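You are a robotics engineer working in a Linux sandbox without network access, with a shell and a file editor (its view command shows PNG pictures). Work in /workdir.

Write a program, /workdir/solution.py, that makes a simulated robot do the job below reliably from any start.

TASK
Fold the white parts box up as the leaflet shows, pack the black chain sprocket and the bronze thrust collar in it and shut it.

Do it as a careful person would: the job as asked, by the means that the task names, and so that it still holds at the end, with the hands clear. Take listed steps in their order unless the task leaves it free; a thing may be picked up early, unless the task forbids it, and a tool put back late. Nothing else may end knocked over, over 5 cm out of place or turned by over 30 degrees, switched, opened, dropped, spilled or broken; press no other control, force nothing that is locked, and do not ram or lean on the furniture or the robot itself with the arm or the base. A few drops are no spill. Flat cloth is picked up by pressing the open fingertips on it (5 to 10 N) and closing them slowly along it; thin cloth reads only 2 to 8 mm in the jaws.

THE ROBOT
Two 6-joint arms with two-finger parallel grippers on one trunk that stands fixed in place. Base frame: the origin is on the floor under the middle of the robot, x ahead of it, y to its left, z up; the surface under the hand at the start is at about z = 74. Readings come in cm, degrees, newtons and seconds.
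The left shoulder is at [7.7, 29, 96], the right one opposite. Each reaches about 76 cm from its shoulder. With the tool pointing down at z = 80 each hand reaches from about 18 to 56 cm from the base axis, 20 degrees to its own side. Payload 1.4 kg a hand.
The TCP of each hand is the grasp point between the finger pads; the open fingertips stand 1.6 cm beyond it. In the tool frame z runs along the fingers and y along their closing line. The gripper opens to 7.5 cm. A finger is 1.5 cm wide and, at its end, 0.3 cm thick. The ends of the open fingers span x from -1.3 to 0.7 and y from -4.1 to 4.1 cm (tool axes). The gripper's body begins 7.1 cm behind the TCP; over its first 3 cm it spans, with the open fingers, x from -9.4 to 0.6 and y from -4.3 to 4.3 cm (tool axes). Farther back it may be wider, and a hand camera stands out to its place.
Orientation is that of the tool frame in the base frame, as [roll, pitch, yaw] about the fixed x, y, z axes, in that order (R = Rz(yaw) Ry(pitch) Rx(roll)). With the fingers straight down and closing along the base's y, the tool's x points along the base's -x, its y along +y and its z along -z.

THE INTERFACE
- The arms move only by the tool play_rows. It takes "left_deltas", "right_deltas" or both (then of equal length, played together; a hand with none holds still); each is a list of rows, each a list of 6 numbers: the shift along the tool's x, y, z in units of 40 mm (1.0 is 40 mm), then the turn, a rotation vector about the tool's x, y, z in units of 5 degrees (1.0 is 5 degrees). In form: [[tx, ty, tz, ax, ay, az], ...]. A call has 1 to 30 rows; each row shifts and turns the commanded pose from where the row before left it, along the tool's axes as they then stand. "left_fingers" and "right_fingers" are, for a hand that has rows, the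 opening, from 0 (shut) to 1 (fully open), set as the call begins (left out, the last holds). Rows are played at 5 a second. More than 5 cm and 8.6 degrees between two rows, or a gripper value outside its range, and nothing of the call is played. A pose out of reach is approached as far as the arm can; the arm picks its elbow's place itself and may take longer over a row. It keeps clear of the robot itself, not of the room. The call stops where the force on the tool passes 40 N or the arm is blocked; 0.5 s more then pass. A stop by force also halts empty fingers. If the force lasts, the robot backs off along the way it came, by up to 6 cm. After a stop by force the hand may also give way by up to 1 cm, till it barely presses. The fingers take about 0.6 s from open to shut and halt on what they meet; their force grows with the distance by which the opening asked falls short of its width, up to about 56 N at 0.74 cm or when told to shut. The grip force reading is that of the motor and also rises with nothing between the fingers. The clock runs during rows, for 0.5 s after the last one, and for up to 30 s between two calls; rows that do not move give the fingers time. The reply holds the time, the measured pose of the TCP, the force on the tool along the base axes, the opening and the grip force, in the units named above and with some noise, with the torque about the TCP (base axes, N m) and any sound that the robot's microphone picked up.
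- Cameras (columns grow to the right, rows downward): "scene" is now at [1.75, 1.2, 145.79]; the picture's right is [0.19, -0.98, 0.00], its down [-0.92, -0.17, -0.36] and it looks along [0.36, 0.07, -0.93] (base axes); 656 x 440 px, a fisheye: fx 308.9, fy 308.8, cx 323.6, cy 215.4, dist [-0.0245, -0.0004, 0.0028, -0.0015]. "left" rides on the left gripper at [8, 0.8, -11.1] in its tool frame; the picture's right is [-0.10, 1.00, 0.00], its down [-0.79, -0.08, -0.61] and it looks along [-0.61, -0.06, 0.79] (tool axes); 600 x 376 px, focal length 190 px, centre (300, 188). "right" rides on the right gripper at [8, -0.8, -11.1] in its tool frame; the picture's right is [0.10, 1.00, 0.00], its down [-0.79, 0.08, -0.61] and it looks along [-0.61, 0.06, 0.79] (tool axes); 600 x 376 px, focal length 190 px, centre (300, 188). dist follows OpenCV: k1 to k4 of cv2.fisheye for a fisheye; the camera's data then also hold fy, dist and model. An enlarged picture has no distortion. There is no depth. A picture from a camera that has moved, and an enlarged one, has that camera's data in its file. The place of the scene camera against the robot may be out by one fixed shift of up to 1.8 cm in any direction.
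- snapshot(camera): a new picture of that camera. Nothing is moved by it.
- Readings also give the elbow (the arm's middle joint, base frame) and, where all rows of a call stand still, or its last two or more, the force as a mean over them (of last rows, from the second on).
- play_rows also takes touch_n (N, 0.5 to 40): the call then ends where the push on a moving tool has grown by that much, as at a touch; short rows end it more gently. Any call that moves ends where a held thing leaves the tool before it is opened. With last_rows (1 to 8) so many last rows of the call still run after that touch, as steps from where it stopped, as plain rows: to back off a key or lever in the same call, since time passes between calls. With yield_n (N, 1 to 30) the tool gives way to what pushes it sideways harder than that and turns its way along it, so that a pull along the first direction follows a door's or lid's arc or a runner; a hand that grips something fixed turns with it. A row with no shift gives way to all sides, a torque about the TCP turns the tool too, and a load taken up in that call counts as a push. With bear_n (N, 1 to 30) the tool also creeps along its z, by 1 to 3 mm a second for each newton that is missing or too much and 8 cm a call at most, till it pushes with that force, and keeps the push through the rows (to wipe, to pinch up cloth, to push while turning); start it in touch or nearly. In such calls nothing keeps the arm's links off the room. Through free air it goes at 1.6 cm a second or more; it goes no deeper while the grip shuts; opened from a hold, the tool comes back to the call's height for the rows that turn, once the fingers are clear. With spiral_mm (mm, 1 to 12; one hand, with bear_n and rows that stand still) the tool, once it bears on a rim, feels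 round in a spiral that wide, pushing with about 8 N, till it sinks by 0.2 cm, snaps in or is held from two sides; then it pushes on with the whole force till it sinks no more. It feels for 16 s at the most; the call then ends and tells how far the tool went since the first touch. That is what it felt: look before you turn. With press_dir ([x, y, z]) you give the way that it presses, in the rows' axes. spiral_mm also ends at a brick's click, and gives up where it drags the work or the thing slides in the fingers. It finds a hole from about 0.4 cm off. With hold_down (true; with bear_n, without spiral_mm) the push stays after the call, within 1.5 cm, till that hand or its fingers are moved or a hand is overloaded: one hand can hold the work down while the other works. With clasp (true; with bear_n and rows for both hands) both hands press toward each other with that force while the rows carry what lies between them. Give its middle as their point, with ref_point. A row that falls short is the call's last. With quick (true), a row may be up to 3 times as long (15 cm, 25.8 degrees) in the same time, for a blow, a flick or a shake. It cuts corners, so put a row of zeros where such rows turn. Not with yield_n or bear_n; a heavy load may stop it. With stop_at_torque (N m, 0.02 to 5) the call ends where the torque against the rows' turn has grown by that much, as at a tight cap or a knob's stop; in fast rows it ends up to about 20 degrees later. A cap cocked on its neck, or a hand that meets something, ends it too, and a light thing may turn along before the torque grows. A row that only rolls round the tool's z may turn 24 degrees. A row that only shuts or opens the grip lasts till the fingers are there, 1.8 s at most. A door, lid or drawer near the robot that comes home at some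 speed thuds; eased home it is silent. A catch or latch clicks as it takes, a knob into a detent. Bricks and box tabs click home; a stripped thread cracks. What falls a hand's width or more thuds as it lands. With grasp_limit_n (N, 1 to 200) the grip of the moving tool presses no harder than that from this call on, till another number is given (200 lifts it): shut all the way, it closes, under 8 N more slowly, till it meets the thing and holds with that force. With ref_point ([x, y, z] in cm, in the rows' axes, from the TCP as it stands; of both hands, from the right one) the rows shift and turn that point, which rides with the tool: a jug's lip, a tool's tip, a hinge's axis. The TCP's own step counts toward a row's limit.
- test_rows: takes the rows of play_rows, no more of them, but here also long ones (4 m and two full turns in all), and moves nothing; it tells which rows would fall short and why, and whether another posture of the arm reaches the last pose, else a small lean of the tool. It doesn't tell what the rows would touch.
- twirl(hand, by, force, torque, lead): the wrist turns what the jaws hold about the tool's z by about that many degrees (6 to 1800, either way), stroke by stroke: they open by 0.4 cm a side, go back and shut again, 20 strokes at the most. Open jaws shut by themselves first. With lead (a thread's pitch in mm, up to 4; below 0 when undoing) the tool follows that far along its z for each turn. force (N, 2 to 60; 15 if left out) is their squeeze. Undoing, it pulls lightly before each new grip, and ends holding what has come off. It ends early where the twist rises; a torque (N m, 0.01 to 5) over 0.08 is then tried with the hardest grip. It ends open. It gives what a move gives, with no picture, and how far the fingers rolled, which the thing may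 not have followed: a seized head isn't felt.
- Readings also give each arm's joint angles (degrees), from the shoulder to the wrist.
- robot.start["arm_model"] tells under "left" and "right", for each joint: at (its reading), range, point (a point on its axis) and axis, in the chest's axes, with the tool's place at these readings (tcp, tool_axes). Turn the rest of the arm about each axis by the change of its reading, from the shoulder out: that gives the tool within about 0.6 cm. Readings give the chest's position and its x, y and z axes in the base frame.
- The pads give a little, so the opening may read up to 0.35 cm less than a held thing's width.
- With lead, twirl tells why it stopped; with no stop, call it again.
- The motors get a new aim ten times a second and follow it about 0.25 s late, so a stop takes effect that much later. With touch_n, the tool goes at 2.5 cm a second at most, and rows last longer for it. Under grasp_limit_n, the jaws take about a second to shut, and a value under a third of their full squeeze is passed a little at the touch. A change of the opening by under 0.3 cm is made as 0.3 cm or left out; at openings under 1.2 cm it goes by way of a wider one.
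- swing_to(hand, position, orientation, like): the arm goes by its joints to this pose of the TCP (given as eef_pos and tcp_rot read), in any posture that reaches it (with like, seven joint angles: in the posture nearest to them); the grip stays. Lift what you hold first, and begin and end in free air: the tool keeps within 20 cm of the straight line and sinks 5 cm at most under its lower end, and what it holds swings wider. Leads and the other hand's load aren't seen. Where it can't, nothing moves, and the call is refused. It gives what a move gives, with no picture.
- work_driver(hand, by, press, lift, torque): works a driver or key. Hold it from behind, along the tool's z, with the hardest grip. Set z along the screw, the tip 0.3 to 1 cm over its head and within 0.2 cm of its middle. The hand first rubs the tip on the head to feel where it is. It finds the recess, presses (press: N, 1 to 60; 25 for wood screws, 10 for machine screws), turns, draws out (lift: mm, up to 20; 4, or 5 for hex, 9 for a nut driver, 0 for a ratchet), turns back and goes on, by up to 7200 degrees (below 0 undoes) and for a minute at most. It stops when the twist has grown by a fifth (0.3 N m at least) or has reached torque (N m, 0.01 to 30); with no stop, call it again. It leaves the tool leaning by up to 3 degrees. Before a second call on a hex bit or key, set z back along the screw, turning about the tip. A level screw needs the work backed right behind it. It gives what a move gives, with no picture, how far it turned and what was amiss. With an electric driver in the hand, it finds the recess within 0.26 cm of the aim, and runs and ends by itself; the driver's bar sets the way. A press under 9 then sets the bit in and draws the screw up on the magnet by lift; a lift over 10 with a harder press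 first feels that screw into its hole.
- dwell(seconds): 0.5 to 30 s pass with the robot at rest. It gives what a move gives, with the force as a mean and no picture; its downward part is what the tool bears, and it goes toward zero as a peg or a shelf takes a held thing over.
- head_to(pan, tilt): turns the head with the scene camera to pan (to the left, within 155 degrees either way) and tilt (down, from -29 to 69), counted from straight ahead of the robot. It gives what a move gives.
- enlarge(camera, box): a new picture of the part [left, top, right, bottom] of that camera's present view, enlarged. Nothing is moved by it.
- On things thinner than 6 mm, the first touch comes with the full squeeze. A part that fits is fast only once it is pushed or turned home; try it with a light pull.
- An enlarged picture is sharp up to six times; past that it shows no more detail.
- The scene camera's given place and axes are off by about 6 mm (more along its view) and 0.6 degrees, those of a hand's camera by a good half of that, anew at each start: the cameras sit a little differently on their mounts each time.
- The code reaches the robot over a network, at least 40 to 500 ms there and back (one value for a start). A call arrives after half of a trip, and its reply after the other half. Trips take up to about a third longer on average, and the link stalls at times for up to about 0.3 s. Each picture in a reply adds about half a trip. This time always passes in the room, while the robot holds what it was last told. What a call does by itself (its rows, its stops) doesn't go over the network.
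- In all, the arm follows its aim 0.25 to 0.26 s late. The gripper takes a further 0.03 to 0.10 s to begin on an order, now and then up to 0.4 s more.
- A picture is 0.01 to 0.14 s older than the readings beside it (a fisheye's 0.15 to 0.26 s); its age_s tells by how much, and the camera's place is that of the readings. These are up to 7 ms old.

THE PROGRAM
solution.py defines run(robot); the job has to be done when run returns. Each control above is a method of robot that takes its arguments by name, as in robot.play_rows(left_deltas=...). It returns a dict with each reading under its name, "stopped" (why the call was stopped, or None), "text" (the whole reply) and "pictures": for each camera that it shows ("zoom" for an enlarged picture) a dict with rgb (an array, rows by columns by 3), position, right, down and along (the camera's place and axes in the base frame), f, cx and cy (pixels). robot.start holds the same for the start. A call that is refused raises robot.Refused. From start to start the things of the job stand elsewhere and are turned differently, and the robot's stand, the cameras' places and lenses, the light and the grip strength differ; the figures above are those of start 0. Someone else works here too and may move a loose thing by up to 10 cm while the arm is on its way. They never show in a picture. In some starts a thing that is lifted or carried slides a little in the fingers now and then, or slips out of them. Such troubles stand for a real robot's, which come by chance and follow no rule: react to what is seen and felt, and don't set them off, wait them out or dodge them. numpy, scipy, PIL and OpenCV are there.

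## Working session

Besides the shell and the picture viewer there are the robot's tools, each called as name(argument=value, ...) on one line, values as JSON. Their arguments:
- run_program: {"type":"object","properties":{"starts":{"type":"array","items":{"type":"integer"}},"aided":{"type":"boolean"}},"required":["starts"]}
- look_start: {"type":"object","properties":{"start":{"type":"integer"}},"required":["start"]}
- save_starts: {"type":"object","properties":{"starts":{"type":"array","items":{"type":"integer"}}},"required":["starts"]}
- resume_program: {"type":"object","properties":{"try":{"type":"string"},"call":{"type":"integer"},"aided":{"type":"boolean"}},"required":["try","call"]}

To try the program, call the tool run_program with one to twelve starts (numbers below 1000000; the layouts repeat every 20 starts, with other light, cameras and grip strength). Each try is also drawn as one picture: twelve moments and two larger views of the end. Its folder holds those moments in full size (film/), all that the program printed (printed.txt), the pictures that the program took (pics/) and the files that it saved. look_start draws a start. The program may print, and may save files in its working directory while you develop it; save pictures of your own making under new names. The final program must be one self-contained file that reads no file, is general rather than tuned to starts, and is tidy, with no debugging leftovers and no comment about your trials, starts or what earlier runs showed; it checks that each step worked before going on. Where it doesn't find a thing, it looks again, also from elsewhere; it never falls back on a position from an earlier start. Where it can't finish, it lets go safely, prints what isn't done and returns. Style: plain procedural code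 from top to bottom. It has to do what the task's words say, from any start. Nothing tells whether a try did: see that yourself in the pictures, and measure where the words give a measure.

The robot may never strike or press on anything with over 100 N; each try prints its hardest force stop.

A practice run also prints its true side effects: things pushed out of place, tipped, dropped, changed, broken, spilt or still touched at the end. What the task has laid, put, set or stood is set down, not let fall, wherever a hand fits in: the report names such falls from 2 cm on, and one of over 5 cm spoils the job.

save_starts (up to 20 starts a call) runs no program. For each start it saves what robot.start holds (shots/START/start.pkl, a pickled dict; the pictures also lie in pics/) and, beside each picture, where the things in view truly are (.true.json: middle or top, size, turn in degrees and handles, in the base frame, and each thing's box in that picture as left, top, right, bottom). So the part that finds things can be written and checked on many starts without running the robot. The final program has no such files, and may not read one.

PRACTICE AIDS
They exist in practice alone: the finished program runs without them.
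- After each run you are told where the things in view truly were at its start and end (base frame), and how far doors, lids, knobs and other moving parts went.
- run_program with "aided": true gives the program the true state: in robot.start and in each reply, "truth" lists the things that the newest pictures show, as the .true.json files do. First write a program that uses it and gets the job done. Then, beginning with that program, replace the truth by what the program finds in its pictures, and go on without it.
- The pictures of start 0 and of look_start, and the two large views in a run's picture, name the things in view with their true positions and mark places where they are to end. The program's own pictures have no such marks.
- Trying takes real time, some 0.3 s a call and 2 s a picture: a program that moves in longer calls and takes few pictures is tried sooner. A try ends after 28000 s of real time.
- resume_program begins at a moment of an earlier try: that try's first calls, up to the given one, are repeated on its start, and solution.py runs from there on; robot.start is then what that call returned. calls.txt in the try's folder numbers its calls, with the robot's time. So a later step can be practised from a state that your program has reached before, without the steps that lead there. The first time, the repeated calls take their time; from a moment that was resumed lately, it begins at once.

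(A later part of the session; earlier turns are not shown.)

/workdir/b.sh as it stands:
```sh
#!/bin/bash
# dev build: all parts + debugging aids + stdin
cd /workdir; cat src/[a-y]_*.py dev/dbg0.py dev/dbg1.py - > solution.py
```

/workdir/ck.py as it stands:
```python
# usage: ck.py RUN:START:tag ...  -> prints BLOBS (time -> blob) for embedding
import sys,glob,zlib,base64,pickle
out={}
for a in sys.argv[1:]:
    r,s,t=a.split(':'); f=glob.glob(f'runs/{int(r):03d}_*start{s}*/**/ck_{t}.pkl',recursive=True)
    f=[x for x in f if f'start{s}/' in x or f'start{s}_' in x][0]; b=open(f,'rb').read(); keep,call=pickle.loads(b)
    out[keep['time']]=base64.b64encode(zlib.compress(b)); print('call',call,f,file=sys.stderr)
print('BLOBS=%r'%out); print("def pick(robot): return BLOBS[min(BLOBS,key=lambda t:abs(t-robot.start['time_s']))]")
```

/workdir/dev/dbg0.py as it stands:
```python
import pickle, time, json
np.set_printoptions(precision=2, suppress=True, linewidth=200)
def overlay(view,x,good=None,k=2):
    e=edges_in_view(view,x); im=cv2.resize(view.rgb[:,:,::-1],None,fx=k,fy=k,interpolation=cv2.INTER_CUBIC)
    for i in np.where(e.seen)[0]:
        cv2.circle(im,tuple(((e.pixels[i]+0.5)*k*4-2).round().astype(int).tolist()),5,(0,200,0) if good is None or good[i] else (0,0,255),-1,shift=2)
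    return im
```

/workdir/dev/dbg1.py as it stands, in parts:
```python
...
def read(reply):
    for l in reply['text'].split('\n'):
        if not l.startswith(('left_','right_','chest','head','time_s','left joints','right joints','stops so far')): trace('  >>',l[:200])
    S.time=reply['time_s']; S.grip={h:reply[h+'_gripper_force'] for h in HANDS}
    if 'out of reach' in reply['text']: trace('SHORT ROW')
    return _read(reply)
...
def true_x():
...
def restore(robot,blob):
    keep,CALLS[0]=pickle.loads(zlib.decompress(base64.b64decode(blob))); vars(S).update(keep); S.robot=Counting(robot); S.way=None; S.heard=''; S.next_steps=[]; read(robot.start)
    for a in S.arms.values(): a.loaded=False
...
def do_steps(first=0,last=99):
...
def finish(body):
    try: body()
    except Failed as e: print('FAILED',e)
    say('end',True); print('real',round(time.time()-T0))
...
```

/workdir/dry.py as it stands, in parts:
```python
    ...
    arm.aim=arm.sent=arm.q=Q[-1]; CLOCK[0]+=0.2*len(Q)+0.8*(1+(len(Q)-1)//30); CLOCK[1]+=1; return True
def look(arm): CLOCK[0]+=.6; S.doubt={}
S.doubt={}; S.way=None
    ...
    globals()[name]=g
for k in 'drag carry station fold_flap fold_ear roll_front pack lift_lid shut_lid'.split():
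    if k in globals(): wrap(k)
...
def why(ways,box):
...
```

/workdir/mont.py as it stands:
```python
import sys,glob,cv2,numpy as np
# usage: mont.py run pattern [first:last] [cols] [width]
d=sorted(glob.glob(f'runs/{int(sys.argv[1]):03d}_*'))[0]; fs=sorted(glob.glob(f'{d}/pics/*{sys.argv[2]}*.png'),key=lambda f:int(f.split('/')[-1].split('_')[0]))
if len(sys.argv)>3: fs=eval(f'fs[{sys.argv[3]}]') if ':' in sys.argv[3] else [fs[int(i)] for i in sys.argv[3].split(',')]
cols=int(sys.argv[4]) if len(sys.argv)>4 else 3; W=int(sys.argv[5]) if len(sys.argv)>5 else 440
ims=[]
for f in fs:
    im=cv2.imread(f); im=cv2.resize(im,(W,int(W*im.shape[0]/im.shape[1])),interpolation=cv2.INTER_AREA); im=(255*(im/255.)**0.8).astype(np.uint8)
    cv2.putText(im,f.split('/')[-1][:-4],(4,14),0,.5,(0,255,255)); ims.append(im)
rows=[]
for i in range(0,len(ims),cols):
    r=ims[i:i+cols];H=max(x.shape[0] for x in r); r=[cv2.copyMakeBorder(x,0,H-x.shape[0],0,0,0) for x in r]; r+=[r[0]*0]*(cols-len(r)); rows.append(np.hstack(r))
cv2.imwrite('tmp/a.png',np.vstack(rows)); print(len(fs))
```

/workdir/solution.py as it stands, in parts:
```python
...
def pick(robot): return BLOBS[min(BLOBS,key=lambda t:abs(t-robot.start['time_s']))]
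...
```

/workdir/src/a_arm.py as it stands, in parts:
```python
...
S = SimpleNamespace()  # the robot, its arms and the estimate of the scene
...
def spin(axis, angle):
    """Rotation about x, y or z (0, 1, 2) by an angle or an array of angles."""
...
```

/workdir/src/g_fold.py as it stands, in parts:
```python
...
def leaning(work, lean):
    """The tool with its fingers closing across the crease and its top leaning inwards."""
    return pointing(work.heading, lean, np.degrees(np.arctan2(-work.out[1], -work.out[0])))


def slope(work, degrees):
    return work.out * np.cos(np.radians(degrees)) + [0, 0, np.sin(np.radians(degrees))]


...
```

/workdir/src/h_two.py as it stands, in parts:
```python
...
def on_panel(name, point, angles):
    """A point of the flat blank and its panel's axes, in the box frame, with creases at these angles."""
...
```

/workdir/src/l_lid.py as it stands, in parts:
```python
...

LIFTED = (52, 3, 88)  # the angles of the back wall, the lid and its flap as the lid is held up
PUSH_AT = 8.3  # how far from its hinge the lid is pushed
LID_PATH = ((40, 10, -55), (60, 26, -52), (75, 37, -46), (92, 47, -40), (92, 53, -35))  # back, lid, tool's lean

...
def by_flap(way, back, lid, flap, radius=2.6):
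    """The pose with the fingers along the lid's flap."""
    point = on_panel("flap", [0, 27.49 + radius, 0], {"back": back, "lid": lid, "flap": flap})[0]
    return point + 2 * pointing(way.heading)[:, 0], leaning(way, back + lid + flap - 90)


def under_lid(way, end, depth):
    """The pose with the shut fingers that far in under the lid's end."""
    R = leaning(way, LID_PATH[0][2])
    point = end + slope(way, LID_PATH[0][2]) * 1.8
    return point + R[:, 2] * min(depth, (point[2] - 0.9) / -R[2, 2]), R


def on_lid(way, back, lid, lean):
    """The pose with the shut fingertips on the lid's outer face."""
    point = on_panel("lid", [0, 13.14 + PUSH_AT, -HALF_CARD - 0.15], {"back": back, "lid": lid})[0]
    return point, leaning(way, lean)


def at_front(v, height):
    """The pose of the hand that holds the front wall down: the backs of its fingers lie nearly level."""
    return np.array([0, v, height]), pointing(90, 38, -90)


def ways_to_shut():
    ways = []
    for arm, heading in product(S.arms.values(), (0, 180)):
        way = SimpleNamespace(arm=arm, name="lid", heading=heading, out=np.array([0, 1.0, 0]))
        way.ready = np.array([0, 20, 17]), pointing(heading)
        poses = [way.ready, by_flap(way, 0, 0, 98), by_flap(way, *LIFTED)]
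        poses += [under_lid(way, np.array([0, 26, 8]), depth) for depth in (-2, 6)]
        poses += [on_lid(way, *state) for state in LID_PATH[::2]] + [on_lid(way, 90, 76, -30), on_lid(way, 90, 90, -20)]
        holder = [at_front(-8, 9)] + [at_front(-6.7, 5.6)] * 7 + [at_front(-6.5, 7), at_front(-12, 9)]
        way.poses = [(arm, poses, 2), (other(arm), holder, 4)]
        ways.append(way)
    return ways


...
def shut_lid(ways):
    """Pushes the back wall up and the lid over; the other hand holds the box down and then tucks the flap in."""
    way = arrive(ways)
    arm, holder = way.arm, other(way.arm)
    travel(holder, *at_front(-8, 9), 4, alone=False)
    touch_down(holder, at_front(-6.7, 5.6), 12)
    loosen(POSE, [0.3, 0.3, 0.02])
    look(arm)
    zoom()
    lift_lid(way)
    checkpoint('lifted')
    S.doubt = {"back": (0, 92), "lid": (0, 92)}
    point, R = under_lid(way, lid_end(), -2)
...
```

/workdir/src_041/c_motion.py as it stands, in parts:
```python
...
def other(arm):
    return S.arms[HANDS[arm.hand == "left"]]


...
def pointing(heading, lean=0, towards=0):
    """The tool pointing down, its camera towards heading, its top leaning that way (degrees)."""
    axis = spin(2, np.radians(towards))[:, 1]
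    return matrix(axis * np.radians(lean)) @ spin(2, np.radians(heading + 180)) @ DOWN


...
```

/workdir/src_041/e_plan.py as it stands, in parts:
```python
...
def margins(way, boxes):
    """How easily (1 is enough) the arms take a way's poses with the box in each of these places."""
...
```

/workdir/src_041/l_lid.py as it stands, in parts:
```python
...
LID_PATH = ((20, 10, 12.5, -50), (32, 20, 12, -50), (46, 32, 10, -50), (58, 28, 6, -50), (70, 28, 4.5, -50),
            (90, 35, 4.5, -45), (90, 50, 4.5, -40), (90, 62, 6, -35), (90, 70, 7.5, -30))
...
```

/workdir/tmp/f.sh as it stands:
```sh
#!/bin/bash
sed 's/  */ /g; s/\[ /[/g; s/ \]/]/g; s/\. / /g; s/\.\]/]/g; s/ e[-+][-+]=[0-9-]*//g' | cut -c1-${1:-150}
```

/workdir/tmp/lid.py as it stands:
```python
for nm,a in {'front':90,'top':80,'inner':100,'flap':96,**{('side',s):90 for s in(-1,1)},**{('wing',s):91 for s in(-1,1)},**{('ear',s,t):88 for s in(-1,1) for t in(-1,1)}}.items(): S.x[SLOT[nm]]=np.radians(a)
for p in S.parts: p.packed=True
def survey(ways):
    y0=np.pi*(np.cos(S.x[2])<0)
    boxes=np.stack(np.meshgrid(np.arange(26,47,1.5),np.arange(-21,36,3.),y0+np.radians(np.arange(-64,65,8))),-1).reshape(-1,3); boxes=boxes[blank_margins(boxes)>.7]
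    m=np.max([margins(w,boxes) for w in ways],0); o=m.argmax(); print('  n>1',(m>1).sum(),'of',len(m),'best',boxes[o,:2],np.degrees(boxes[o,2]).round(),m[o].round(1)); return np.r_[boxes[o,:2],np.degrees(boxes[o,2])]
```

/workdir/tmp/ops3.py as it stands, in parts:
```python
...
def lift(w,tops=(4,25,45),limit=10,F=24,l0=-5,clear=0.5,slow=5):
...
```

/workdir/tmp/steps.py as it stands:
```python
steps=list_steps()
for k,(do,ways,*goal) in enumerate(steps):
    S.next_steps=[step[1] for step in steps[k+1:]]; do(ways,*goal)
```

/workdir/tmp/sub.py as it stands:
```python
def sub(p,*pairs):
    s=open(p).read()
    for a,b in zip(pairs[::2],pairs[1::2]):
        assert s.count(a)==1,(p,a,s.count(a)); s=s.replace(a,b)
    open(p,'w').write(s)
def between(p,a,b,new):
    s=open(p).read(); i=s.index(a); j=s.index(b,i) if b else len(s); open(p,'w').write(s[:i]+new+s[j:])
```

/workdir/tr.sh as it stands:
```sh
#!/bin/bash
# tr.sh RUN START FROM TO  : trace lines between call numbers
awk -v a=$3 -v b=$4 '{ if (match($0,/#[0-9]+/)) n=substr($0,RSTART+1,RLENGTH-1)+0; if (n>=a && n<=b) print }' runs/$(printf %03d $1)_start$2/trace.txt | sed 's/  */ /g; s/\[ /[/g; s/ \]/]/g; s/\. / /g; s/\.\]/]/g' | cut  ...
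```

```bash
cd /workdir; export OMP_NUM_THREADS=1; cat > tmp/lid2.py <<'E'
exec(open('tmp/lid.py').read())
def by_wing(s,back,lid,tilt,up=0,a=10,hd=90):
    p=on_panel(('wing',s),[s*(9.8+up),13.14+a,0],{'back':back,'lid':lid})[0]; return p,pointing(hd,tilt-back-lid,90)
def mk(lift,hl=38,hh=(90,),last=-38,d=8.3,entry=-55):
    global PUSH_AT; PUSH_AT=d; ways=[]
    for arm,heading,h2 in product(S.arms.values(),(0,180),hh):
      way=SimpleNamespace(arm=arm,name='lid',heading=heading,out=np.array([0,1.,0])); way.ready=np.array([0,20,17]),pointing(heading)
      for L in lift(way):
        af=lambda v,h:(np.array([0,v,h]),pointing(h2,hl,-90))
        poses=[way.ready]+L+[under_lid(way,np.array([0,26,8]),dp) for dp in(-2,6)]+[on_lid(way,*s) for s in LID_PATH[::2]]+[on_lid(way,90,76,last),on_lid(way,90,90,-25)]
        w=SimpleNamespace(**vars(way)); w.poses=[(arm,poses,2),(other(arm),[af(-8,9)]+[af(-6.7,5.6)]*7+[af(-6.5,7),af(-12,9)],4)]; ways.append(w)
    return ways
for nm,W in [('none',lambda:mk(lambda w:[[w.ready]*2],d=7.5)),('none h0',lambda:mk(lambda w:[[w.ready]*2],d=7.5,hh=(0,180))),('none 45',lambda:mk(lambda w:[[w.ready]*2],d=7.5,hl=45)),('flap44',lambda:mk(lambda w:[[by_flap(w,0,0,98),by_flap(w,44,0,88)]],d=7.5)),('flap36',lambda:mk(lambda w:[[by_flap(w,0,0,98),by_flap(w,38,0,88)]],d=7.5)),
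   ('wing',lambda:mk(lambda w:[[by_wing(s,0,0,35),by_wing(s,65,0,35)] for s in(-1,1)],d=7.5))]:
    W=W(); print(nm,end=''); b=survey(W); why(sorted(W,key=lambda w:-margins(w,np.array([[b[0],b[1],np.radians(b[2])]]))[0])[:1],b)
E
python3 dry.py 0 "exec(open('tmp/lid2.py').read())" | cut -c1-220
```

```text
parts [[40.0, -21.0], [62.0, -8.0]] [[50.0, -33.0], [40.0, -33.0]] 82
none  n>1 256 of 1285 best [ 35. -18.] -8.0 1.5
    l slack 6@0 J4 room 9.3 r slack 41@9 J4 room 9.8 gap [23.1 22.4 22.4 34.5 27.8 23.1 13.7  9.   6.  10.5]
none h0  n>1 0 of 1285 best [44. 12.] 16.0 -0.0
    l slack 16@3 J4 room 6.8 r slack -0@0 Jstr room 8.3 gap [25.1 24.9 24.9 32.6 26.3 20.9 11.5  5.7  3.7  9.6]
none 45  n>1 248 of 1285 best [ 35. -12.] -16.0 1.6
    l slack 8@0 J4 room 10.2 r slack 18@8 J6 room 6.4 gap [25.  24.3 24.3 34.6 27.9 23.2 14.6  9.   6.1 10.7]
flap44  n>1 17 of 1285 best [35.  6.] 8.0 1.3
    l slack 6@2 J4 room 3.1 r slack 7@8 J6 room 12.6 gap [23.  27.8 12.2 34.4 27.9 22.9 14.   8.4  5.8 10.8]
flap36  n>1 72 of 1285 best [35. -3.] 0.0 1.4
    l slack 6@2 J4 room 6.6 r slack 14@8 J6 room 13.1 gap [23.  27.8 15.1 34.5 27.9 23.  14.   8.6  5.9 10.7]
wing  n>1 9 of 1285 best [38. 15.] 16.0 1.2
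    l slack 6@2 J4 room 1.8 r slack 7@8 J6 room 11.1 gap [23.  27.1  5.7 34.4 27.9 22.9 13.8  8.1  5.7 10.9]
```

```bash
cd /workdir; export OMP_NUM_THREADS=1; cat > tmp/e.py <<'E'
exec(open('tmp/sub.py').read())
sub('src/l_lid.py','PUSH_AT = 8.3','PUSH_AT = 7.6','LIFTED = (52, 3, 88)','LIFTED = (50, 2, 88)',
'''    return point + 2 * pointing(way.heading)[:, 0], leaning(way, back + lid + flap - 90)
''','''    return point + 1.5 * pointing(way.heading)[:, 0], leaning(way, back + lid + flap - 90) @ spin(1, -0.4)
''','''def at_front(v, height):''','''def at_front(way, v, height):''','pointing(90, 38, -90)','pointing(way.holder_heading, 38, way.holder_heading + 180)',
'''    for arm, heading in product(S.arms.values(), (0, 180)):
        way = SimpleNamespace(arm=arm, name="lid", heading=heading, out=np.array([0, 1.0, 0]))
        way.ready = np.array([0, 20, 17]), pointing(heading)
''','''    for arm, heading, turn in product(S.arms.values(), (0, 180), (0, 20)):
        way = SimpleNamespace(arm=arm, name="lid", heading=heading, out=np.array([0, 1.0, 0]),
                              holder_heading=90 + turn * np.cos(np.radians(heading + 180)))
        way.ready = np.array([0, 20, 16]), pointing(heading) @ spin(1, -0.15)
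''',"on_lid(way, 90, 76, -30), on_lid(way, 90, 90, -20)]","on_lid(way, 90, 76, -38), on_lid(way, 90, 90, -25)]",'(other(arm), holder, 4)','(other(arm), holder, 0)','(-8, 9), 4, alone','(-8, 9), 0, alone','(92, 53, -35)','(92, 53, -38)')
s=open('src/l_lid.py').read().replace('at_front(-','at_front(way, -').replace('65, -30','65, -38').replace('76, -30','76, -38').replace(', -20)',', -25)'); open('src/l_lid.py','w').write(s)
E
python3 tmp/e.py; python3 dry.py 0 "exec(open('tmp/lid.py').read())
W=ways_to_shut(); b=survey(W); why(W,b); print(W[2].poses[0][1][1][1], W[2].heading)
for k in (2,3): survey(W[k:k+1])" | cut -c1-200
```

```text
parts [[40.0, -21.0], [62.0, -8.0]] [[50.0, -33.0], [40.0, -33.0]] 82
  n>1 15 of 1285 best [ 38. -12.] -16.0 1.2
    l slack 5@2 J4 room 9.1 r slack 14@8 J6 room 9.5 gap [23.  27.7  8.9 34.5 27.8 23.1 13.7  8.8  5.7 10.4]
    l slack 5@2 J4 room 9.1 r slack 40@8 J6 room 12.7 gap [22.9 27.6  8.9 34.4 27.7 23.1 13.6  8.6  5.6 10.3]
    r slack -43@5 J4 room 5.2 l slack -25@9 J4 room 1.8 gap [-2.3 -2.4  2.2 -4.6 -4.1 -5.9 -4.8 -4.8 -2.4  0.2]
    r slack -43@5 J4 room 5.2 l slack -29@9 J4 room 3.6 gap [-0.5 -1.4  0.4 -5.4 -3.8 -5.8 -3.6 -3.7 -0.9  1.7]
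[[-0.9  0.   0.4]
 [ 0.1  1.   0.1]
 [-0.4  0.1 -0.9]] 180
  n>1 14 of 1285 best [ 38. -12.] -16.0 1.2
  n>1 6 of 1285 best [ 38. -12.] -16.0 1.1
```

```bash
cd /workdir; export OMP_NUM_THREADS=1; python3 dry.py 0 "exec(open('tmp/lid.py').read())
for tilt in (.4,.6,.8):
  for bk in (50,42):
    LIFTED=(bk,2,88)
    def by_flap(way,back,lid,flap,radius=2.6): return on_panel('flap',[0,27.49+radius,0],{'back':back,'lid':lid,'flap':flap})[0]+1.5*pointing(way.heading)[:,0],leaning(way,back+lid+flap-90)@spin(1,-tilt)
    W=ways_to_shut(); print(tilt,bk,end=''); b=survey(W[2:4]); why(W[3:4],(36,10,0))
print(np.degrees(S.arms['left'].limits))" | cut -c1-200
```

```text
parts [[40.0, -21.0], [62.0, -8.0]] [[50.0, -33.0], [40.0, -33.0]] 82
0.4 50  n>1 15 of 1285 best [ 38. -12.] -16.0 1.2
    l slack 1@3 J4 room 2.7 r slack 16@8 J6 room 11.9 gap [22.9 27.8  8.4 34.3 27.7 22.8 13.8  8.   5.3 10.5]
0.4 42  n>1 49 of 1285 best [ 36.5 -15. ] -16.0 1.2
    l slack 1@3 J4 room 2.7 r slack 16@8 J6 room 11.9 gap [22.9 27.8 12.4 34.3 27.7 22.8 13.8  8.   5.3 10.5]
0.6 50  n>1 46 of 1285 best [ 36.5 -15. ] -16.0 1.2
    l slack 1@3 J4 room 1.2 r slack 16@8 J6 room 11.9 gap [22.9 27.7 10.2 34.3 27.7 22.8 13.8  8.   5.3 10.5]
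0.6 42  n>1 68 of 1285 best [ 36.5 -15. ] -16.0 1.2
    l slack 1@3 J4 room 1.2 r slack 16@8 J6 room 11.9 gap [22.9 27.7 13.9 34.3 27.7 22.8 13.8  8.   5.3 10.5]
0.8 50  n>1 63 of 1285 best [ 36.5 -15. ] -16.0 1.2
    l slack 1@3 J4 room 0.3 r slack 16@8 J6 room 11.9 gap [22.9 27.9 11.2 34.3 27.7 22.8 13.8  8.   5.3 10.5]
0.8 42  n>1 70 of 1285 best [ 36.5 -15. ] -16.0 1.2
    l slack 1@3 J4 room 0.3 r slack 16@8 J6 room 11.9 gap [22.9 27.9 14.3 34.3 27.7 22.8 13.8  8.   5.3 10.5]
[[-148.  173.]
 [ -88.  118.]
 [   2.  175.]
 [ -88.   88.]
 [   2.  178.]
 [-118.  118.]]
```

```bash
cd /workdir; export OMP_NUM_THREADS=1; cat > tmp/e.py <<'E'
exec(open('tmp/sub.py').read())
sub('src/l_lid.py','''def by_flap(''','''def tilted(way, point, lean):
    """A pose of the hand at the lid, which also leans towards the robot to spare its wrist."""
    return point + 1.2 * pointing(way.heading)[:, 0], leaning(way, lean) @ spin(1, -0.2 - 0.007 * abs(lean))


def by_flap(''','''point + 1.5 * pointing(way.heading)[:, 0], leaning(way, back + lid + flap - 90) @ spin(1, -0.4)''','tilted(way, point, back + lid + flap - 90)',
'''    R = leaning(way, LID_PATH[0][2])
    point = end + slope(way, LID_PATH[0][2]) * 1.8
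    return point + R[:, 2] * min(depth, (point[2] - 0.9) / -R[2, 2]), R
''','''    lean = LID_PATH[0][2]
    point, inward = end + 1.8 * slope(way, lean), slope(way, lean - 90)
    return tilted(way, point + inward * min(depth, (point[2] - 1.1) / -inward[2]), lean)
''','return point, leaning(way, lean)','return tilted(way, point, lean)','np.array([0, v, height]), pointing','[0, v, height] - 1.2 * pointing(way.heading)[:, 0], pointing',
'np.array([0, 20, 16]), pointing(heading) @ spin(1, -0.15)','tilted(way, [0, 20, 16], 0)')
E
python3 tmp/e.py; python3 dry.py 0 "exec(open('tmp/lid.py').read())
W=ways_to_shut(); b=survey(W); why(W[2:4],b);  why(W[2:4],(36,10,0)); why(W[2:4],(33,0,0))" | cut -c1-200; python3 dry.py 18 2>&1 | tail -12 | cut -c1-170 & python3 dry.py 0 > tmp/o1 2>&1; wait; tail -12 tmp/o1 | cut -c1-170
```

```text
parts [[40.0, -21.0], [62.0, -8.0]] [[50.0, -33.0], [40.0, -33.0]] 82
  n>1 283 of 1285 best [ 38. -12.] -32.0 1.6
    l slack 16@0 J4 room 8.0 r slack 20@8 J6 room 8.3 gap [23.  27.8 11.  34.6 27.9 23.2 13.9  9.   6.1 10.6]
    l slack 16@0 J4 room 8.0 r slack -9@8 J6 room 4.7 gap [23.  27.9 11.  34.6 27.9 23.2 13.9  8.9  6.  10.6]
    l slack 24@6 J3 room 1.4 r slack 17@8 J6 room 11.7 gap [22.9 27.8 10.  34.4 27.9 22.9 13.9  8.3  5.8 10.8]
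    l slack 24@6 J3 room 1.4 r slack -9@8 J6 room 12.5 gap [22.9 27.8  9.9 34.4 27.9 22.9 13.9  8.3  5.7 10.8]
    l slack 9@5 J3 room -1.6 r slack 6@8 J6 room 12.5 gap [23.  27.5  9.6 34.5 27.9 23.  14.1  8.5  5.8 10.6]
    l slack 9@5 J3 room -1.6 r slack 33@8 J6 room 12.4 gap [22.9 27.4  9.8 34.4 27.9 23.  14.1  8.5  5.8 10.7]
  File "/workdir/dry.py", line 75, in <module>
    exec(sys.argv[2] if len(sys.argv)>2 else open('tmp/steps.py').read())
    ~~~~^^^^^^^^^^^^^^^^^^^^^^^^^^^^^^^^^^^^^^^^^^^^^^^^^^^^^^^^^^^^^^^^^
  File "<string>", line 3, in <module>
  File "/workdir/dry.py", line 46, in g
    t=time.time(); r=f(*a,**k)
                     ~^^^^^^^^
  File "SRC", line 1480, in shut_lid
  File "/workdir/dry.py", line 49, in g
    else: print(f'{CLOCK[0]:.0f}s {CLOCK[1]}',name,getattr(a[0][0],'name','') if a else '',LAST[0] and LAST[0].arm.hand[0],f'cpu {time.time()-t:.1f}')
                                                           ~~~~^^^
TypeError: 'types.SimpleNamespace' object is not subscriptable
  File "/workdir/dry.py", line 75, in <module>
    exec(sys.argv[2] if len(sys.argv)>2 else open('tmp/steps.py').read())
    ~~~~^^^^^^^^^^^^^^^^^^^^^^^^^^^^^^^^^^^^^^^^^^^^^^^^^^^^^^^^^^^^^^^^^
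  File "<string>", line 3, in <module>
  File "/workdir/dry.py", line 46, in g
    t=time.time(); r=f(*a,**k)
                     ~^^^^^^^^
  File "SRC", line 1480, in shut_lid
  File "/workdir/dry.py", line 49, in g
    else: print(f'{CLOCK[0]:.0f}s {CLOCK[1]}',name,getattr(a[0][0],'name','') if a else '',LAST[0] and LAST[0].arm.hand[0],f'cpu {time.time()-t:.1f}')
                                                           ~~~~^^^
TypeError: 'types.SimpleNamespace' object is not subscriptable
```

```bash
cd /workdir; export OMP_NUM_THREADS=1; sed -i "s/pack lift_lid shut_lid/pack shut_lid/" dry.py; sed -i "s/^def look(arm): CLOCK\[0\]+=.6; S.doubt={}/def look(arm): CLOCK[0]+=.6; S.doubt={}/" dry.py; python3 dry.py 18 2>&1 | tail -12 | cut -c1-170 & python3 dry.py 0 > tmp/o1 2>&1; wait; tail -12 tmp/o1 | cut -c1-170
cat > tmp/run_lid.py <<'E'
def run(robot):
    def body():
        restore(robot,pick(robot)); S.x[3:17]=true_x()[3:17]; S.doubt={}; do_steps(11,99)
    finish(body)
E
(python3 ck.py 41:18:11; cat tmp/run_lid.py) | ./b.sh; python3 -c "import solution"
```

```text
400s 160 fold_ear ('ear', -1, 1) r cpu 0.2
  TIGHT roll_front 10 r arms/room/joint/table [14.4  1.6 40.8  4.4] {('side', 1): -0.4}
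  TIGHT roll_front 20 r arms/room/joint/table [12.3  2.7 43.9  4.5] {('side', 1): -0.7}
454s 187 roll_front inner l cpu 0.3
526s 216 fold_flap ('wing', -1) r cpu 0.3
  carry l to [41.  9.] -192.0
614s 251 fold_flap ('wing', 1) r cpu 1.6
681s 278 fold_flap flap r cpu 0.3
  carry l to [33.5  6. ] -168.0
762s 318 pack  r cpu 1.5
  TIGHT shut_lid 5 l arms/room/joint/table [20.4 12.4 31.7  5.5] {'top': -0.5, 'inner': -0.5}
837s 347 shut_lid lid r cpu 0.2
373s 148 fold_ear ('ear', -1, 1) l cpu 0.1
414s 162 fold_ear ('ear', 1, 1) l cpu 0.1
  TIGHT roll_front 10 l arms/room/joint/table [14.4  2.1 16.5  4.4] {('side', -1): -0.4}
  TIGHT roll_front 20 l arms/room/joint/table [12.2  3.1 20.   4.5] {('side', -1): -0.7}
467s 189 roll_front inner r cpu 0.2
539s 218 fold_flap ('wing', 1) l cpu 0.2
  carry l to [39.5  3. ] 6.0
622s 251 fold_flap ('wing', -1) l cpu 1.3
690s 278 fold_flap flap l cpu 0.2
754s 311 pack  r cpu 0.2
  TIGHT shut_lid 5 r arms/room/joint/table [20.3 10.7 35.4  5.5] {'top': -0.5, 'inner': -0.5}
833s 341 shut_lid lid l cpu 0.3
call 423 runs/041_start18/ck_11.pkl
```

resume_program(try="041_start18", call=423, aided=true)

```text
start 18: the program ran to its end; ended at 1049 s after 73 calls; force stops 0; side effects: order box roll is still touched; picture: runs/042_start18/film.png
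truly, at the start (base frame, cm): white parts box middle [28.8, 29.9, 74.1], turned -160.0 degrees; black chain sprocket middle [38.2, -8.7, 74.8], turned 78.0 degrees; white parts box inside top [28.9, 29.7, 74.3], turned -160.0 degrees; bronze thrust collar middle [50.9, -7.2, 74.8], turned -3.0 degrees; white parts box back wall middle [32.3, 20.1, 74.1], turned to -0.0 degrees (shut 90.0, open 0.0); white parts box right side middle [19.0, 26.4, 74.1], turned to -0.0 degrees (shut 90.0, open 0.0); white parts box left side middle [38.7, 33.4, 74.1], turned to -0.0 degrees (shut 90.0, open 0.0); white parts box right back ear middle [22.5, 16.7, 74.1], turned to 0.0 degrees (shut 90.0, open 0.0); white parts box left back ear middle [42.1, 23.7, 74.1], turned to 0.0 degrees (shut 90.0, open 0.0); white parts box front wall middle [25.3, 39.7, 74.1], turned to -0.0 degrees (shut 90.0, open 0.0); white parts box wall top middle [24.3, 42.6, 74.1], turned to -0.0 degrees (shut 90.0, open 0.0); white parts box left front ear middle [35.2, 43.0, 74.1], turned to -0.0 degrees (shut 90.0, open 0.0); white parts box lid middle [35.7, 10.7, 74.1], turned to 0.0 degrees (shut 90.0, open 0.0); white parts box inner wall middle [23.3, 45.5, 74.1], turned to -0.0 degrees (shut 90.0, open 0.0); white parts box right lid wing middle [27.0, 7.3, 74.1], turned to 0.0 degrees (shut 90.0, open 0.0); white parts box left lid wing middle [44.5, 13.6, 74.1], turned to 0.0 degrees (shut 90.0, open 0.0)
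truly, at the end (base frame, cm): white parts box middle [39.2, 5.1, 74.1], turned -155.0 degrees; black chain sprocket middle [41.6, 6.0, 75.1], turned -21.0 degrees; white parts box inside top [39.3, 4.9, 74.3], turned -155.0 degrees; bronze thrust collar middle [35.6, 5.7, 75.1], turned -95.0 degrees; white parts box wall top middle [36.1, 11.6, 79.7], turned to 80.2 degrees (shut 90.0, open 0.0); white parts box front wall middle [36.0, 12.0, 76.9], turned to 90.5 degrees (shut 90.0, open 0.0); white parts box inner wall middle [36.3, 11.3, 77.0], turned to 98.9 degrees (shut 90.0, open 0.0); white parts box right front ear middle [31.8, 9.6, 77.0], turned to 90.8 degrees (shut 90.0, open 0.0); white parts box lid flap middle [50.0, -18.1, 81.8], turned to 87.6 degrees (shut 90.0, open 0.0); white parts box left side middle [46.2, 8.3, 76.9], turned to 88.8 degrees (shut 90.0, open 0.0); white parts box right side middle [32.2, 1.8, 76.9], turned to 88.8 degrees (shut 90.0, open 0.0); white parts box right lid wing middle [40.9, -15.4, 79.0], turned to 92.4 degrees (shut 90.0, open 0.0); white parts box lid middle [47.5, -12.9, 76.9], turned to 22.5 degrees (shut 90.0, open 0.0); white parts box left lid wing middle [53.8, -9.4, 79.0], turned to 90.0 degrees (shut 90.0, open 0.0); white parts box left back ear middle [46.8, 0.1, 77.0], turned to 83.6 degrees (shut 90.0, open 0.0); white parts box right back ear middle [38.2, -4.5, 77.0], turned to 72.1 degrees (shut 90.0, open 0.0)
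truly, parts that move: white parts box back wall turns from 90 (shut) to 0 (open) degrees: -0 at the start, -0.9 to 3.2 on the way, -0 at the end; white parts box right side turns from 90 (shut) to 0 (open) degrees: -0 at the start, -0 to 91.5 on the way, 88.8 at the end; white parts box left side turns from 90 (shut) to 0 (open) degrees: -0 at the start, -0 to 89.2 on the way, 88.8 at the end; white parts box right back ear turns from 90 (shut) to 0 (open) degrees: 0 at the start, 0 to 83.7 on the way, 72.1 at the end; white parts box left back ear turns from 90 (shut) to 0 (open) degrees: 0 at the start, 0 to 84 on the way, 83.6 at the end; white parts box front wall turns from 90 (shut) to 0 (open) degrees: -0 at the start, -0 to 91.4 on the way, 90.5 at the end; white parts box wall top turns from 90 (shut) to 0 (open) degrees: -0 at the start, -0 to 89.5 on the way, 80.2 at the end; white parts box left front ear turns from 90 (shut) to 0 (open) degrees: -0 at the start, -0 to 96.6 on the way, 90.9 at the end
FAILED the right hand stopped short: stopped in row 18 (right hand): the arm was blocked (hand on something outside); the commanded pose is now the measured one
1049 #496 end front=90 top=80 inner=99 lid=22 flap=88 s-=89 w-=90 e-+=84 s+=89 w+=92 e+-=91 e++=72 B[39.2, 5.1, 74.1],-155,0
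real 1920
```

```bash
cd /workdir; ./tr.sh 42 18 423 500 400 | tmp/f.sh 400 | sed 's/front=9[01] //; s/top=80 //; s/inner=99 //; s/ s[-+]=[0-9]*//g; s/ w[-+]=[0-9]*//g' | cut -c1-140; python3 mont.py 42 zoom : 2 500
```

```text
#424 park:3 r [2.6 46.5 23.5] d [0.3 -0.1 0.3] F [0 -0 -2] op 7.50 g 0 flap=95 B[42.4, 9.2, 74.2],165,0
#425 travel:9 l [8 -0 9] d [0.7 0.6 -0.9] F [2 -1 1] op 7.50 g 0 B[42.4, 9.2, 74.2],165,0
 look 0 #426 l ok=True 92/0.74 dpose [0 0.1] 0.2 {} 0.4s B[42.4, 9.2, 74.2],165,0
#427 carry:2 l [8 -0 3.2] d [-0.1 0.8 -0.5] F [-1 -0 2] op 5.00 g 0 B[42.4, 9.2, 74.2],165,0
#428 carry:3 l [8 -0 3.2] d [-0 0.8 -0.7] F [2 0 3] op 0.21 g 55 B[42.0, 9.3, 74.2],166,0
#429 carry:7 l [8 0 3.2] d [0.2 0.3 -0.3] F [1 -4 1] op 0.21 g 55 B[38.8, 5.9, 74.5],-154,1
#430 carry:8 l [8 0 3.2] d [0.3 0.2 -0.3] F [0 -5 -0] op 4.01 g 0 B[38.8, 5.9, 74.2],-154,0
== 922 #430 carry [39.5 6 -2.7] B[38.8, 5.9, 74.2],-154,0
#431 station:23 l [8 0 9] d [0.3 0.2 -0.6] F [-2 -0 -3] op 4.01 g 0 B[38.8, 5.9, 74.2],-154,0
 look 1 #432 l ok=True 117/0.82 dpose [-0 0.2] -0.5 {} 0.3s B[38.8, 5.9, 74.2],-154,0
#433 park:3 l [-3.3 -34.4 23.6] d [0.3 0.2 -0.3] F [-4 1 2] op 4.01 g 0 flap=95 B[38.8, 5.9, 74.2],-154,0
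#434 travel:9 r [-0 0 10] d [0.1 -0.4 0.1] F [8 2 -1] op 7.50 g 0 B[38.8, 5.9, 74.2],-154,0
 look 2 #435 r ok=True 65/0.96 dpose [-0.1 0.3] -0.4 {} 0.3s flap=95 B[38.8, 5.9, 74.2],-154,0
#436 travel:9 r [5 36.6 9] d [0.2 0.3 0.4] F [5 -2 0] op 7.50 g 0 flap=95 B[38.8, 5.9, 74.2],-154,0
#438 take:10 r [5.8 36.7 6] d [-0.3 -0.6 1.5] F [-9 -1 5] op 7.46 g 0 flap=95 B[38.8, 5.9, 74.2],-154,0
#440 take:10 r [5.7 36.6 2.5] d [-0.3 -0.8 0] F [-1 -0 2] op 7.50 g 0 flap=95 B[38.8, 5.9, 74.2],-154,0
#441 steer:2 r [5.7 36.6 0.9] d [-0.5 -0.7 0.4] F [-0 0 2] op 7.50 g 0 flap=95 B[38.8, 5.9, 74.2],-154,0
#442 steer:6 r [6 37 0.7] d [-0.1 -0.2 0.1] F [-2 1 1] op 7.50 g 0 flap=95 B[38.8, 5.9, 74.2],-154,0
#443 take:12 r [6 37 0.7] d [-0.1 -0.2 0] F [-1 0 3] op 2.73 g 14 flap=95 B[38.8, 5.9, 74.2],-154,0
#444 take:16 r [6 37 0.7] d [-0.1 -0.2 0] F [-0 -0 1] op 3.63 g 0 flap=95 B[38.8, 5.9, 74.2],-154,0
#445 take:17 r [6 37 0.2] d [-0.2 -0.2 0.3] F [-0 -1 6] op 3.63 g 0 flap=95 B[38.8, 5.9, 74.2],-154,0
#446 take:18 r [6 37 0.2] d [-0.1 -0.1 0.2] F [-0 -1 8] op 2.69 g 55 flap=95 B[38.8, 5.9, 74.2],-154,0
#447 convey:4 r [6 37 1.7] d [0.2 -0.2 -0.7] F [0 -0 -3] op 2.69 g 55 flap=95 B[38.8, 5.9, 74.2],-154,0
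#448 convey:4 r [5.7 36.6 7.8] d [0.2 -0.2 -0.6] F [1 -0 -4] op 2.69 g 55 flap=95 B[38.8, 5.9, 74.2],-154,0
#449 convey:4 r [-2.9 -0.3 7.8] d [0.3 -0.8 0.1] F [9 3 -2] op 2.68 g 55 B[38.8, 5.9, 74.2],-154,0
#450 convey:4 r [-2.9 -0.3 2.3] d [0.4 -0.8 0.1] F [-0 -0 2] op 2.68 g 55 B[38.8, 5.9, 74.2],-154,0
#451 steer:2 r [-2.9 -0.3 1.9] d [0.2 -0.9 0.2] F [-0 1 1] op 2.68 g 54 B[38.8, 5.9, 74.2],-154,0
#452 steer:6 r [-3 0.2 1.8] d [0.1 -0.4 0.1] F [1 -0 0] op 2.68 g 55 B[38.8, 5.9, 74.2],-154,0
#453 convey:4 r [-3 0.2 0.7] d [0.4 -0.3 0.3] F [4 1 7] op 2.68 g 55 B[38.8, 5.9, 74.1],-154,0
#454 set_down:5 r [-3 0.2 0.7] d [0.5 -0.3 0.3] F [4 -0 5] op 3.87 g 0 B[38.8, 5.9, 74.1],-154,0
#455 set_down:7 r [-3 0.2 9.2] d [0.2 -0.1 -0.6] F [1 -0 -2] op 3.88 g 0 B[38.8, 5.9, 74.1],-154,0
#456 travel:9 r [-0 0 10] d [0 -0.4 -0.4] F [-8 -2 0] op 7.48 g 0 B[38.8, 5.9, 74.1],-154,0
 look 3 #457 r ok=True 62/0.93 dpose [-0.1 0.3] -0.4 {} 0.2s B[38.8, 5.9, 74.1],-154,0
#458 travel:9 r [14 32.3 9] d [-0 -0.4 -0.2] F [-5 1 -1] op 7.48 g 0 flap=95 B[38.8, 5.9, 74.1],-154,0
#460 take:10 r [14.1 31.8 6] d [-0.1 -0.5 0.1] F [-1 1 2] op 7.48 g 0 flap=95 B[38.8, 5.9, 74.1],-154,0
#462 take:10 r [14 31.8 2.5] d [-0.1 -0.4 0.1] F [-0 1 2] op 7.48 g 0 flap=95 B[38.8, 5.9, 74.1],-154,0
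#463 steer:2 r [14 31.8 0.9] d [-0.2 -0.4 0.2] F [-1 1 2] op 7.48 g 0 flap=95 B[38.8, 5.9, 74.1],-154,0
#464 steer:6 r [14.1 32 0.9] d [-0.1 -0.5 0] F [-0 -1 1] op 7.48 g 0 flap=95 B[38.8, 5.9, 74.1],-154,0
#465 take:12 r [14.1 32 0.9] d [-0 -0.4 0] F [-1 -2 4] op 3.16 g 10 flap=95 B[38.8, 5.9, 74.1],-154,0
#466 take:16 r [14.1 32 0.9] d [0 -0.4 0] F [-1 1 2] op 3.86 g 0 flap=95 B[38.8, 5.9, 74.1],-154,0
#467 take:17 r [14.1 32 0.4] d [-0.2 -0.3 0.2] F [-0 -1 7] op 3.86 g 0 flap=95 B[38.8, 5.9, 74.1],-154,0
#468 take:18 r [14.1 32 0.4] d [-0.1 -0.2 0.2] F [-2 -0 9] op 3.09 g 55 flap=95 B[38.8, 5.9, 74.1],-154,0
#469 convey:4 r [14.1 32 1.9] d [0.2 -0.3 -0.5] F [-0 0 -4] op 3.09 g 55 flap=95 B[38.8, 5.9, 74.1],-154,0
#470 convey:4 r [14 31.8 7.8] d [-0 -0.3 -0.3] F [1 0 -5] op 3.09 g 55 flap=95 B[38.8, 5.9, 74.1],-154,0
#471 convey:4 r [2.9 -2.4 7.8] d [0.5 -0.8 -0.2] F [7 3 -2] op 3.09 g 55 B[38.8, 5.9, 74.1],-154,0
#472 convey:4 r [2.9 -2.4 2.3] d [0.4 -0.9 -0.1] F [-1 1 2] op 3.09 g 55 B[38.8, 5.9, 74.1],-154,0
#473 steer:2 r [2.9 -2.4 1.9] d [0.3 -0.9 0.1] F [-1 -0 1] op 3.09 g 55 B[38.8, 5.9, 74.1],-154,0
#474 steer:6 r [2.7 -1.8 1.8] d [0 -0.4 0] F [-2 -1 -0] op 3.09 g 56 B[38.8, 5.9, 74.1],-154,0
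#475 convey:4 r [2.7 -1.8 0.7] d [0.3 -0.4 0.4] F [1 -0 8] op 3.08 g 55 B[38.8, 5.9, 74.1],-154,0
#476 set_down:5 r [2.7 -1.8 0.7] d [0.3 -0.4 0.4] F [1 0 6] op 4.27 g 0 B[38.8, 5.9, 74.1],-154,0
#477 set_down:7 r [2.7 -1.8 9.2] d [0.2 -0.2 -0.3] F [1 0 -2] op 4.28 g 0 B[38.8, 5.9, 74.1],-154,0
== 1004 #477 pack B[38.8, 5.9, 74.1],-154,0
== 1004 #477 CHECKPOINT 12 B[38.8, 5.9, 74.1],-154,0
#478 travel:9 r [1.2 20 16] d [0 -0.2 -0.4] F [-1 1 -2] op 7.48 g 0 flap=95 B[38.8, 5.9, 74.1],-154,0
 look 4 #479 r ok=True 304/0.82 dpose [-0 0.3] -0.3 {} 0.3s flap=95 B[38.8, 5.9, 74.1],-154,0
#480 travel:6 l [-7.5 -27.9 23.4] d [0.6 -0.1 -0.4] F [-1 0 -1] op 4.01 g 0 flap=95 B[38.8, 5.9, 74.1],-154,0
#481 travel:9 l [-1.2 -8 9] d [0.3 0.2 -0.8] F [-1 -1 1] op 0.00 g 42 flap=95 B[38.8, 5.9, 74.1],-154,0
#482 touch_down:2 l [-1.2 -6.7 6.6] d [0.6 0 -0.1] F [3 -4 6] op 0.00 g 42 flap=95 B[38.9, 5.8, 74.1],-154,0
#483 touch_down:3 l [-1.2 -6.7 5.6] d [0.3 0.4 0.7] F [-0 -9 24] op 0.00 g 42 flap=95 B[39.1, 5.3, 74.1],-155,0
 look 5 #484 r ok=True 281/0.79 dpose [0.1 0.3] 0.1 {} 0.5s flap=95 B[39.1, 5.3, 74.1],-155,0
#487 lift_lid:9 r [1.2 27.3 2.7] d [-0 -0.2 0.3] F [-0 -1 2] op 3.98 g 0 flap=95 B[39.1, 5.3, 74.1],-155,0
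#488 lift_lid:10 r [1.2 27.3 2.7] d [-0.1 -0.1 0.2] F [-0 -2 5] op 0.23 g 28 flap=96 B[39.1, 5.3, 74.1],-155,0
#489 lift_lid:11 r [1.2 18 17.3] d [-0 -0.6 -1.1] F [4 3 -2] op 0.24 g 29 lid=52 flap=74 B[39.1, 5.2, 74.2],-155,0
#490 lift_lid:12 r [1.2 18 17.3] d [-0.1 -0.6 -1] F [4 2 -2] op 0.23 g 27 lid=52 flap=74 B[39.1, 5.1, 74.2],-155,1
#492 lift_lid:14 r [1.2 24.5 10.5] d [-0 -0.2 -0] F [6 -0 -1] op 0.23 g 28 back=3 lid=28 flap=88 B[39.2, 5.1, 74.1],-155,0
#493 lift_lid:15 r [1.2 24.5 10.5] d [-0.3 -0.3 0.1] F [6 0 0] op 4.03 g 0 lid=22 flap=88 B[39.2, 5.1, 74.1],-155,0
#494 lift_lid:16 r [1.2 20 16] d [0 0.2 0.2] F [7 -1 -2] op 4.03 g 0 lid=22 flap=88 B[39.2, 5.1, 74.1],-155,0
 look 6 #495 r ok=True 235/0.64 dpose [0.1 0.2] -0.4 {'lid': -22.4, 'flap': 6.7} 1.8s lid=22 flap=88 B[39.2, 5.1, 74.1],-155,0
VISION RESET
== 1043 #495 lift_lid lid r lid=22 flap=88 B[39.2, 5.1, 74.1],-155,0
== 1043 #495 CHECKPOINT lifted lid=22 flap=88 B[39.2, 5.1, 74.1],-155,0
 >> the right wrist leant on something, up to 33 N
 >> stopped in row 18 (right hand): the arm was blocked (hand on something outside); the commanded pose is now the measured one
#496 shut_lid:13 r [0.2 27.3 13.9] d [0 0 0] F [2 -3 -1] op 0.00 g 38 STOP lid=22 flap=88 B[39.2, 5.1, 74.1],-155,0
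== 1049 #496 end lid=22 flap=88 B[39.2, 5.1, 74.1],-155,0
2
```

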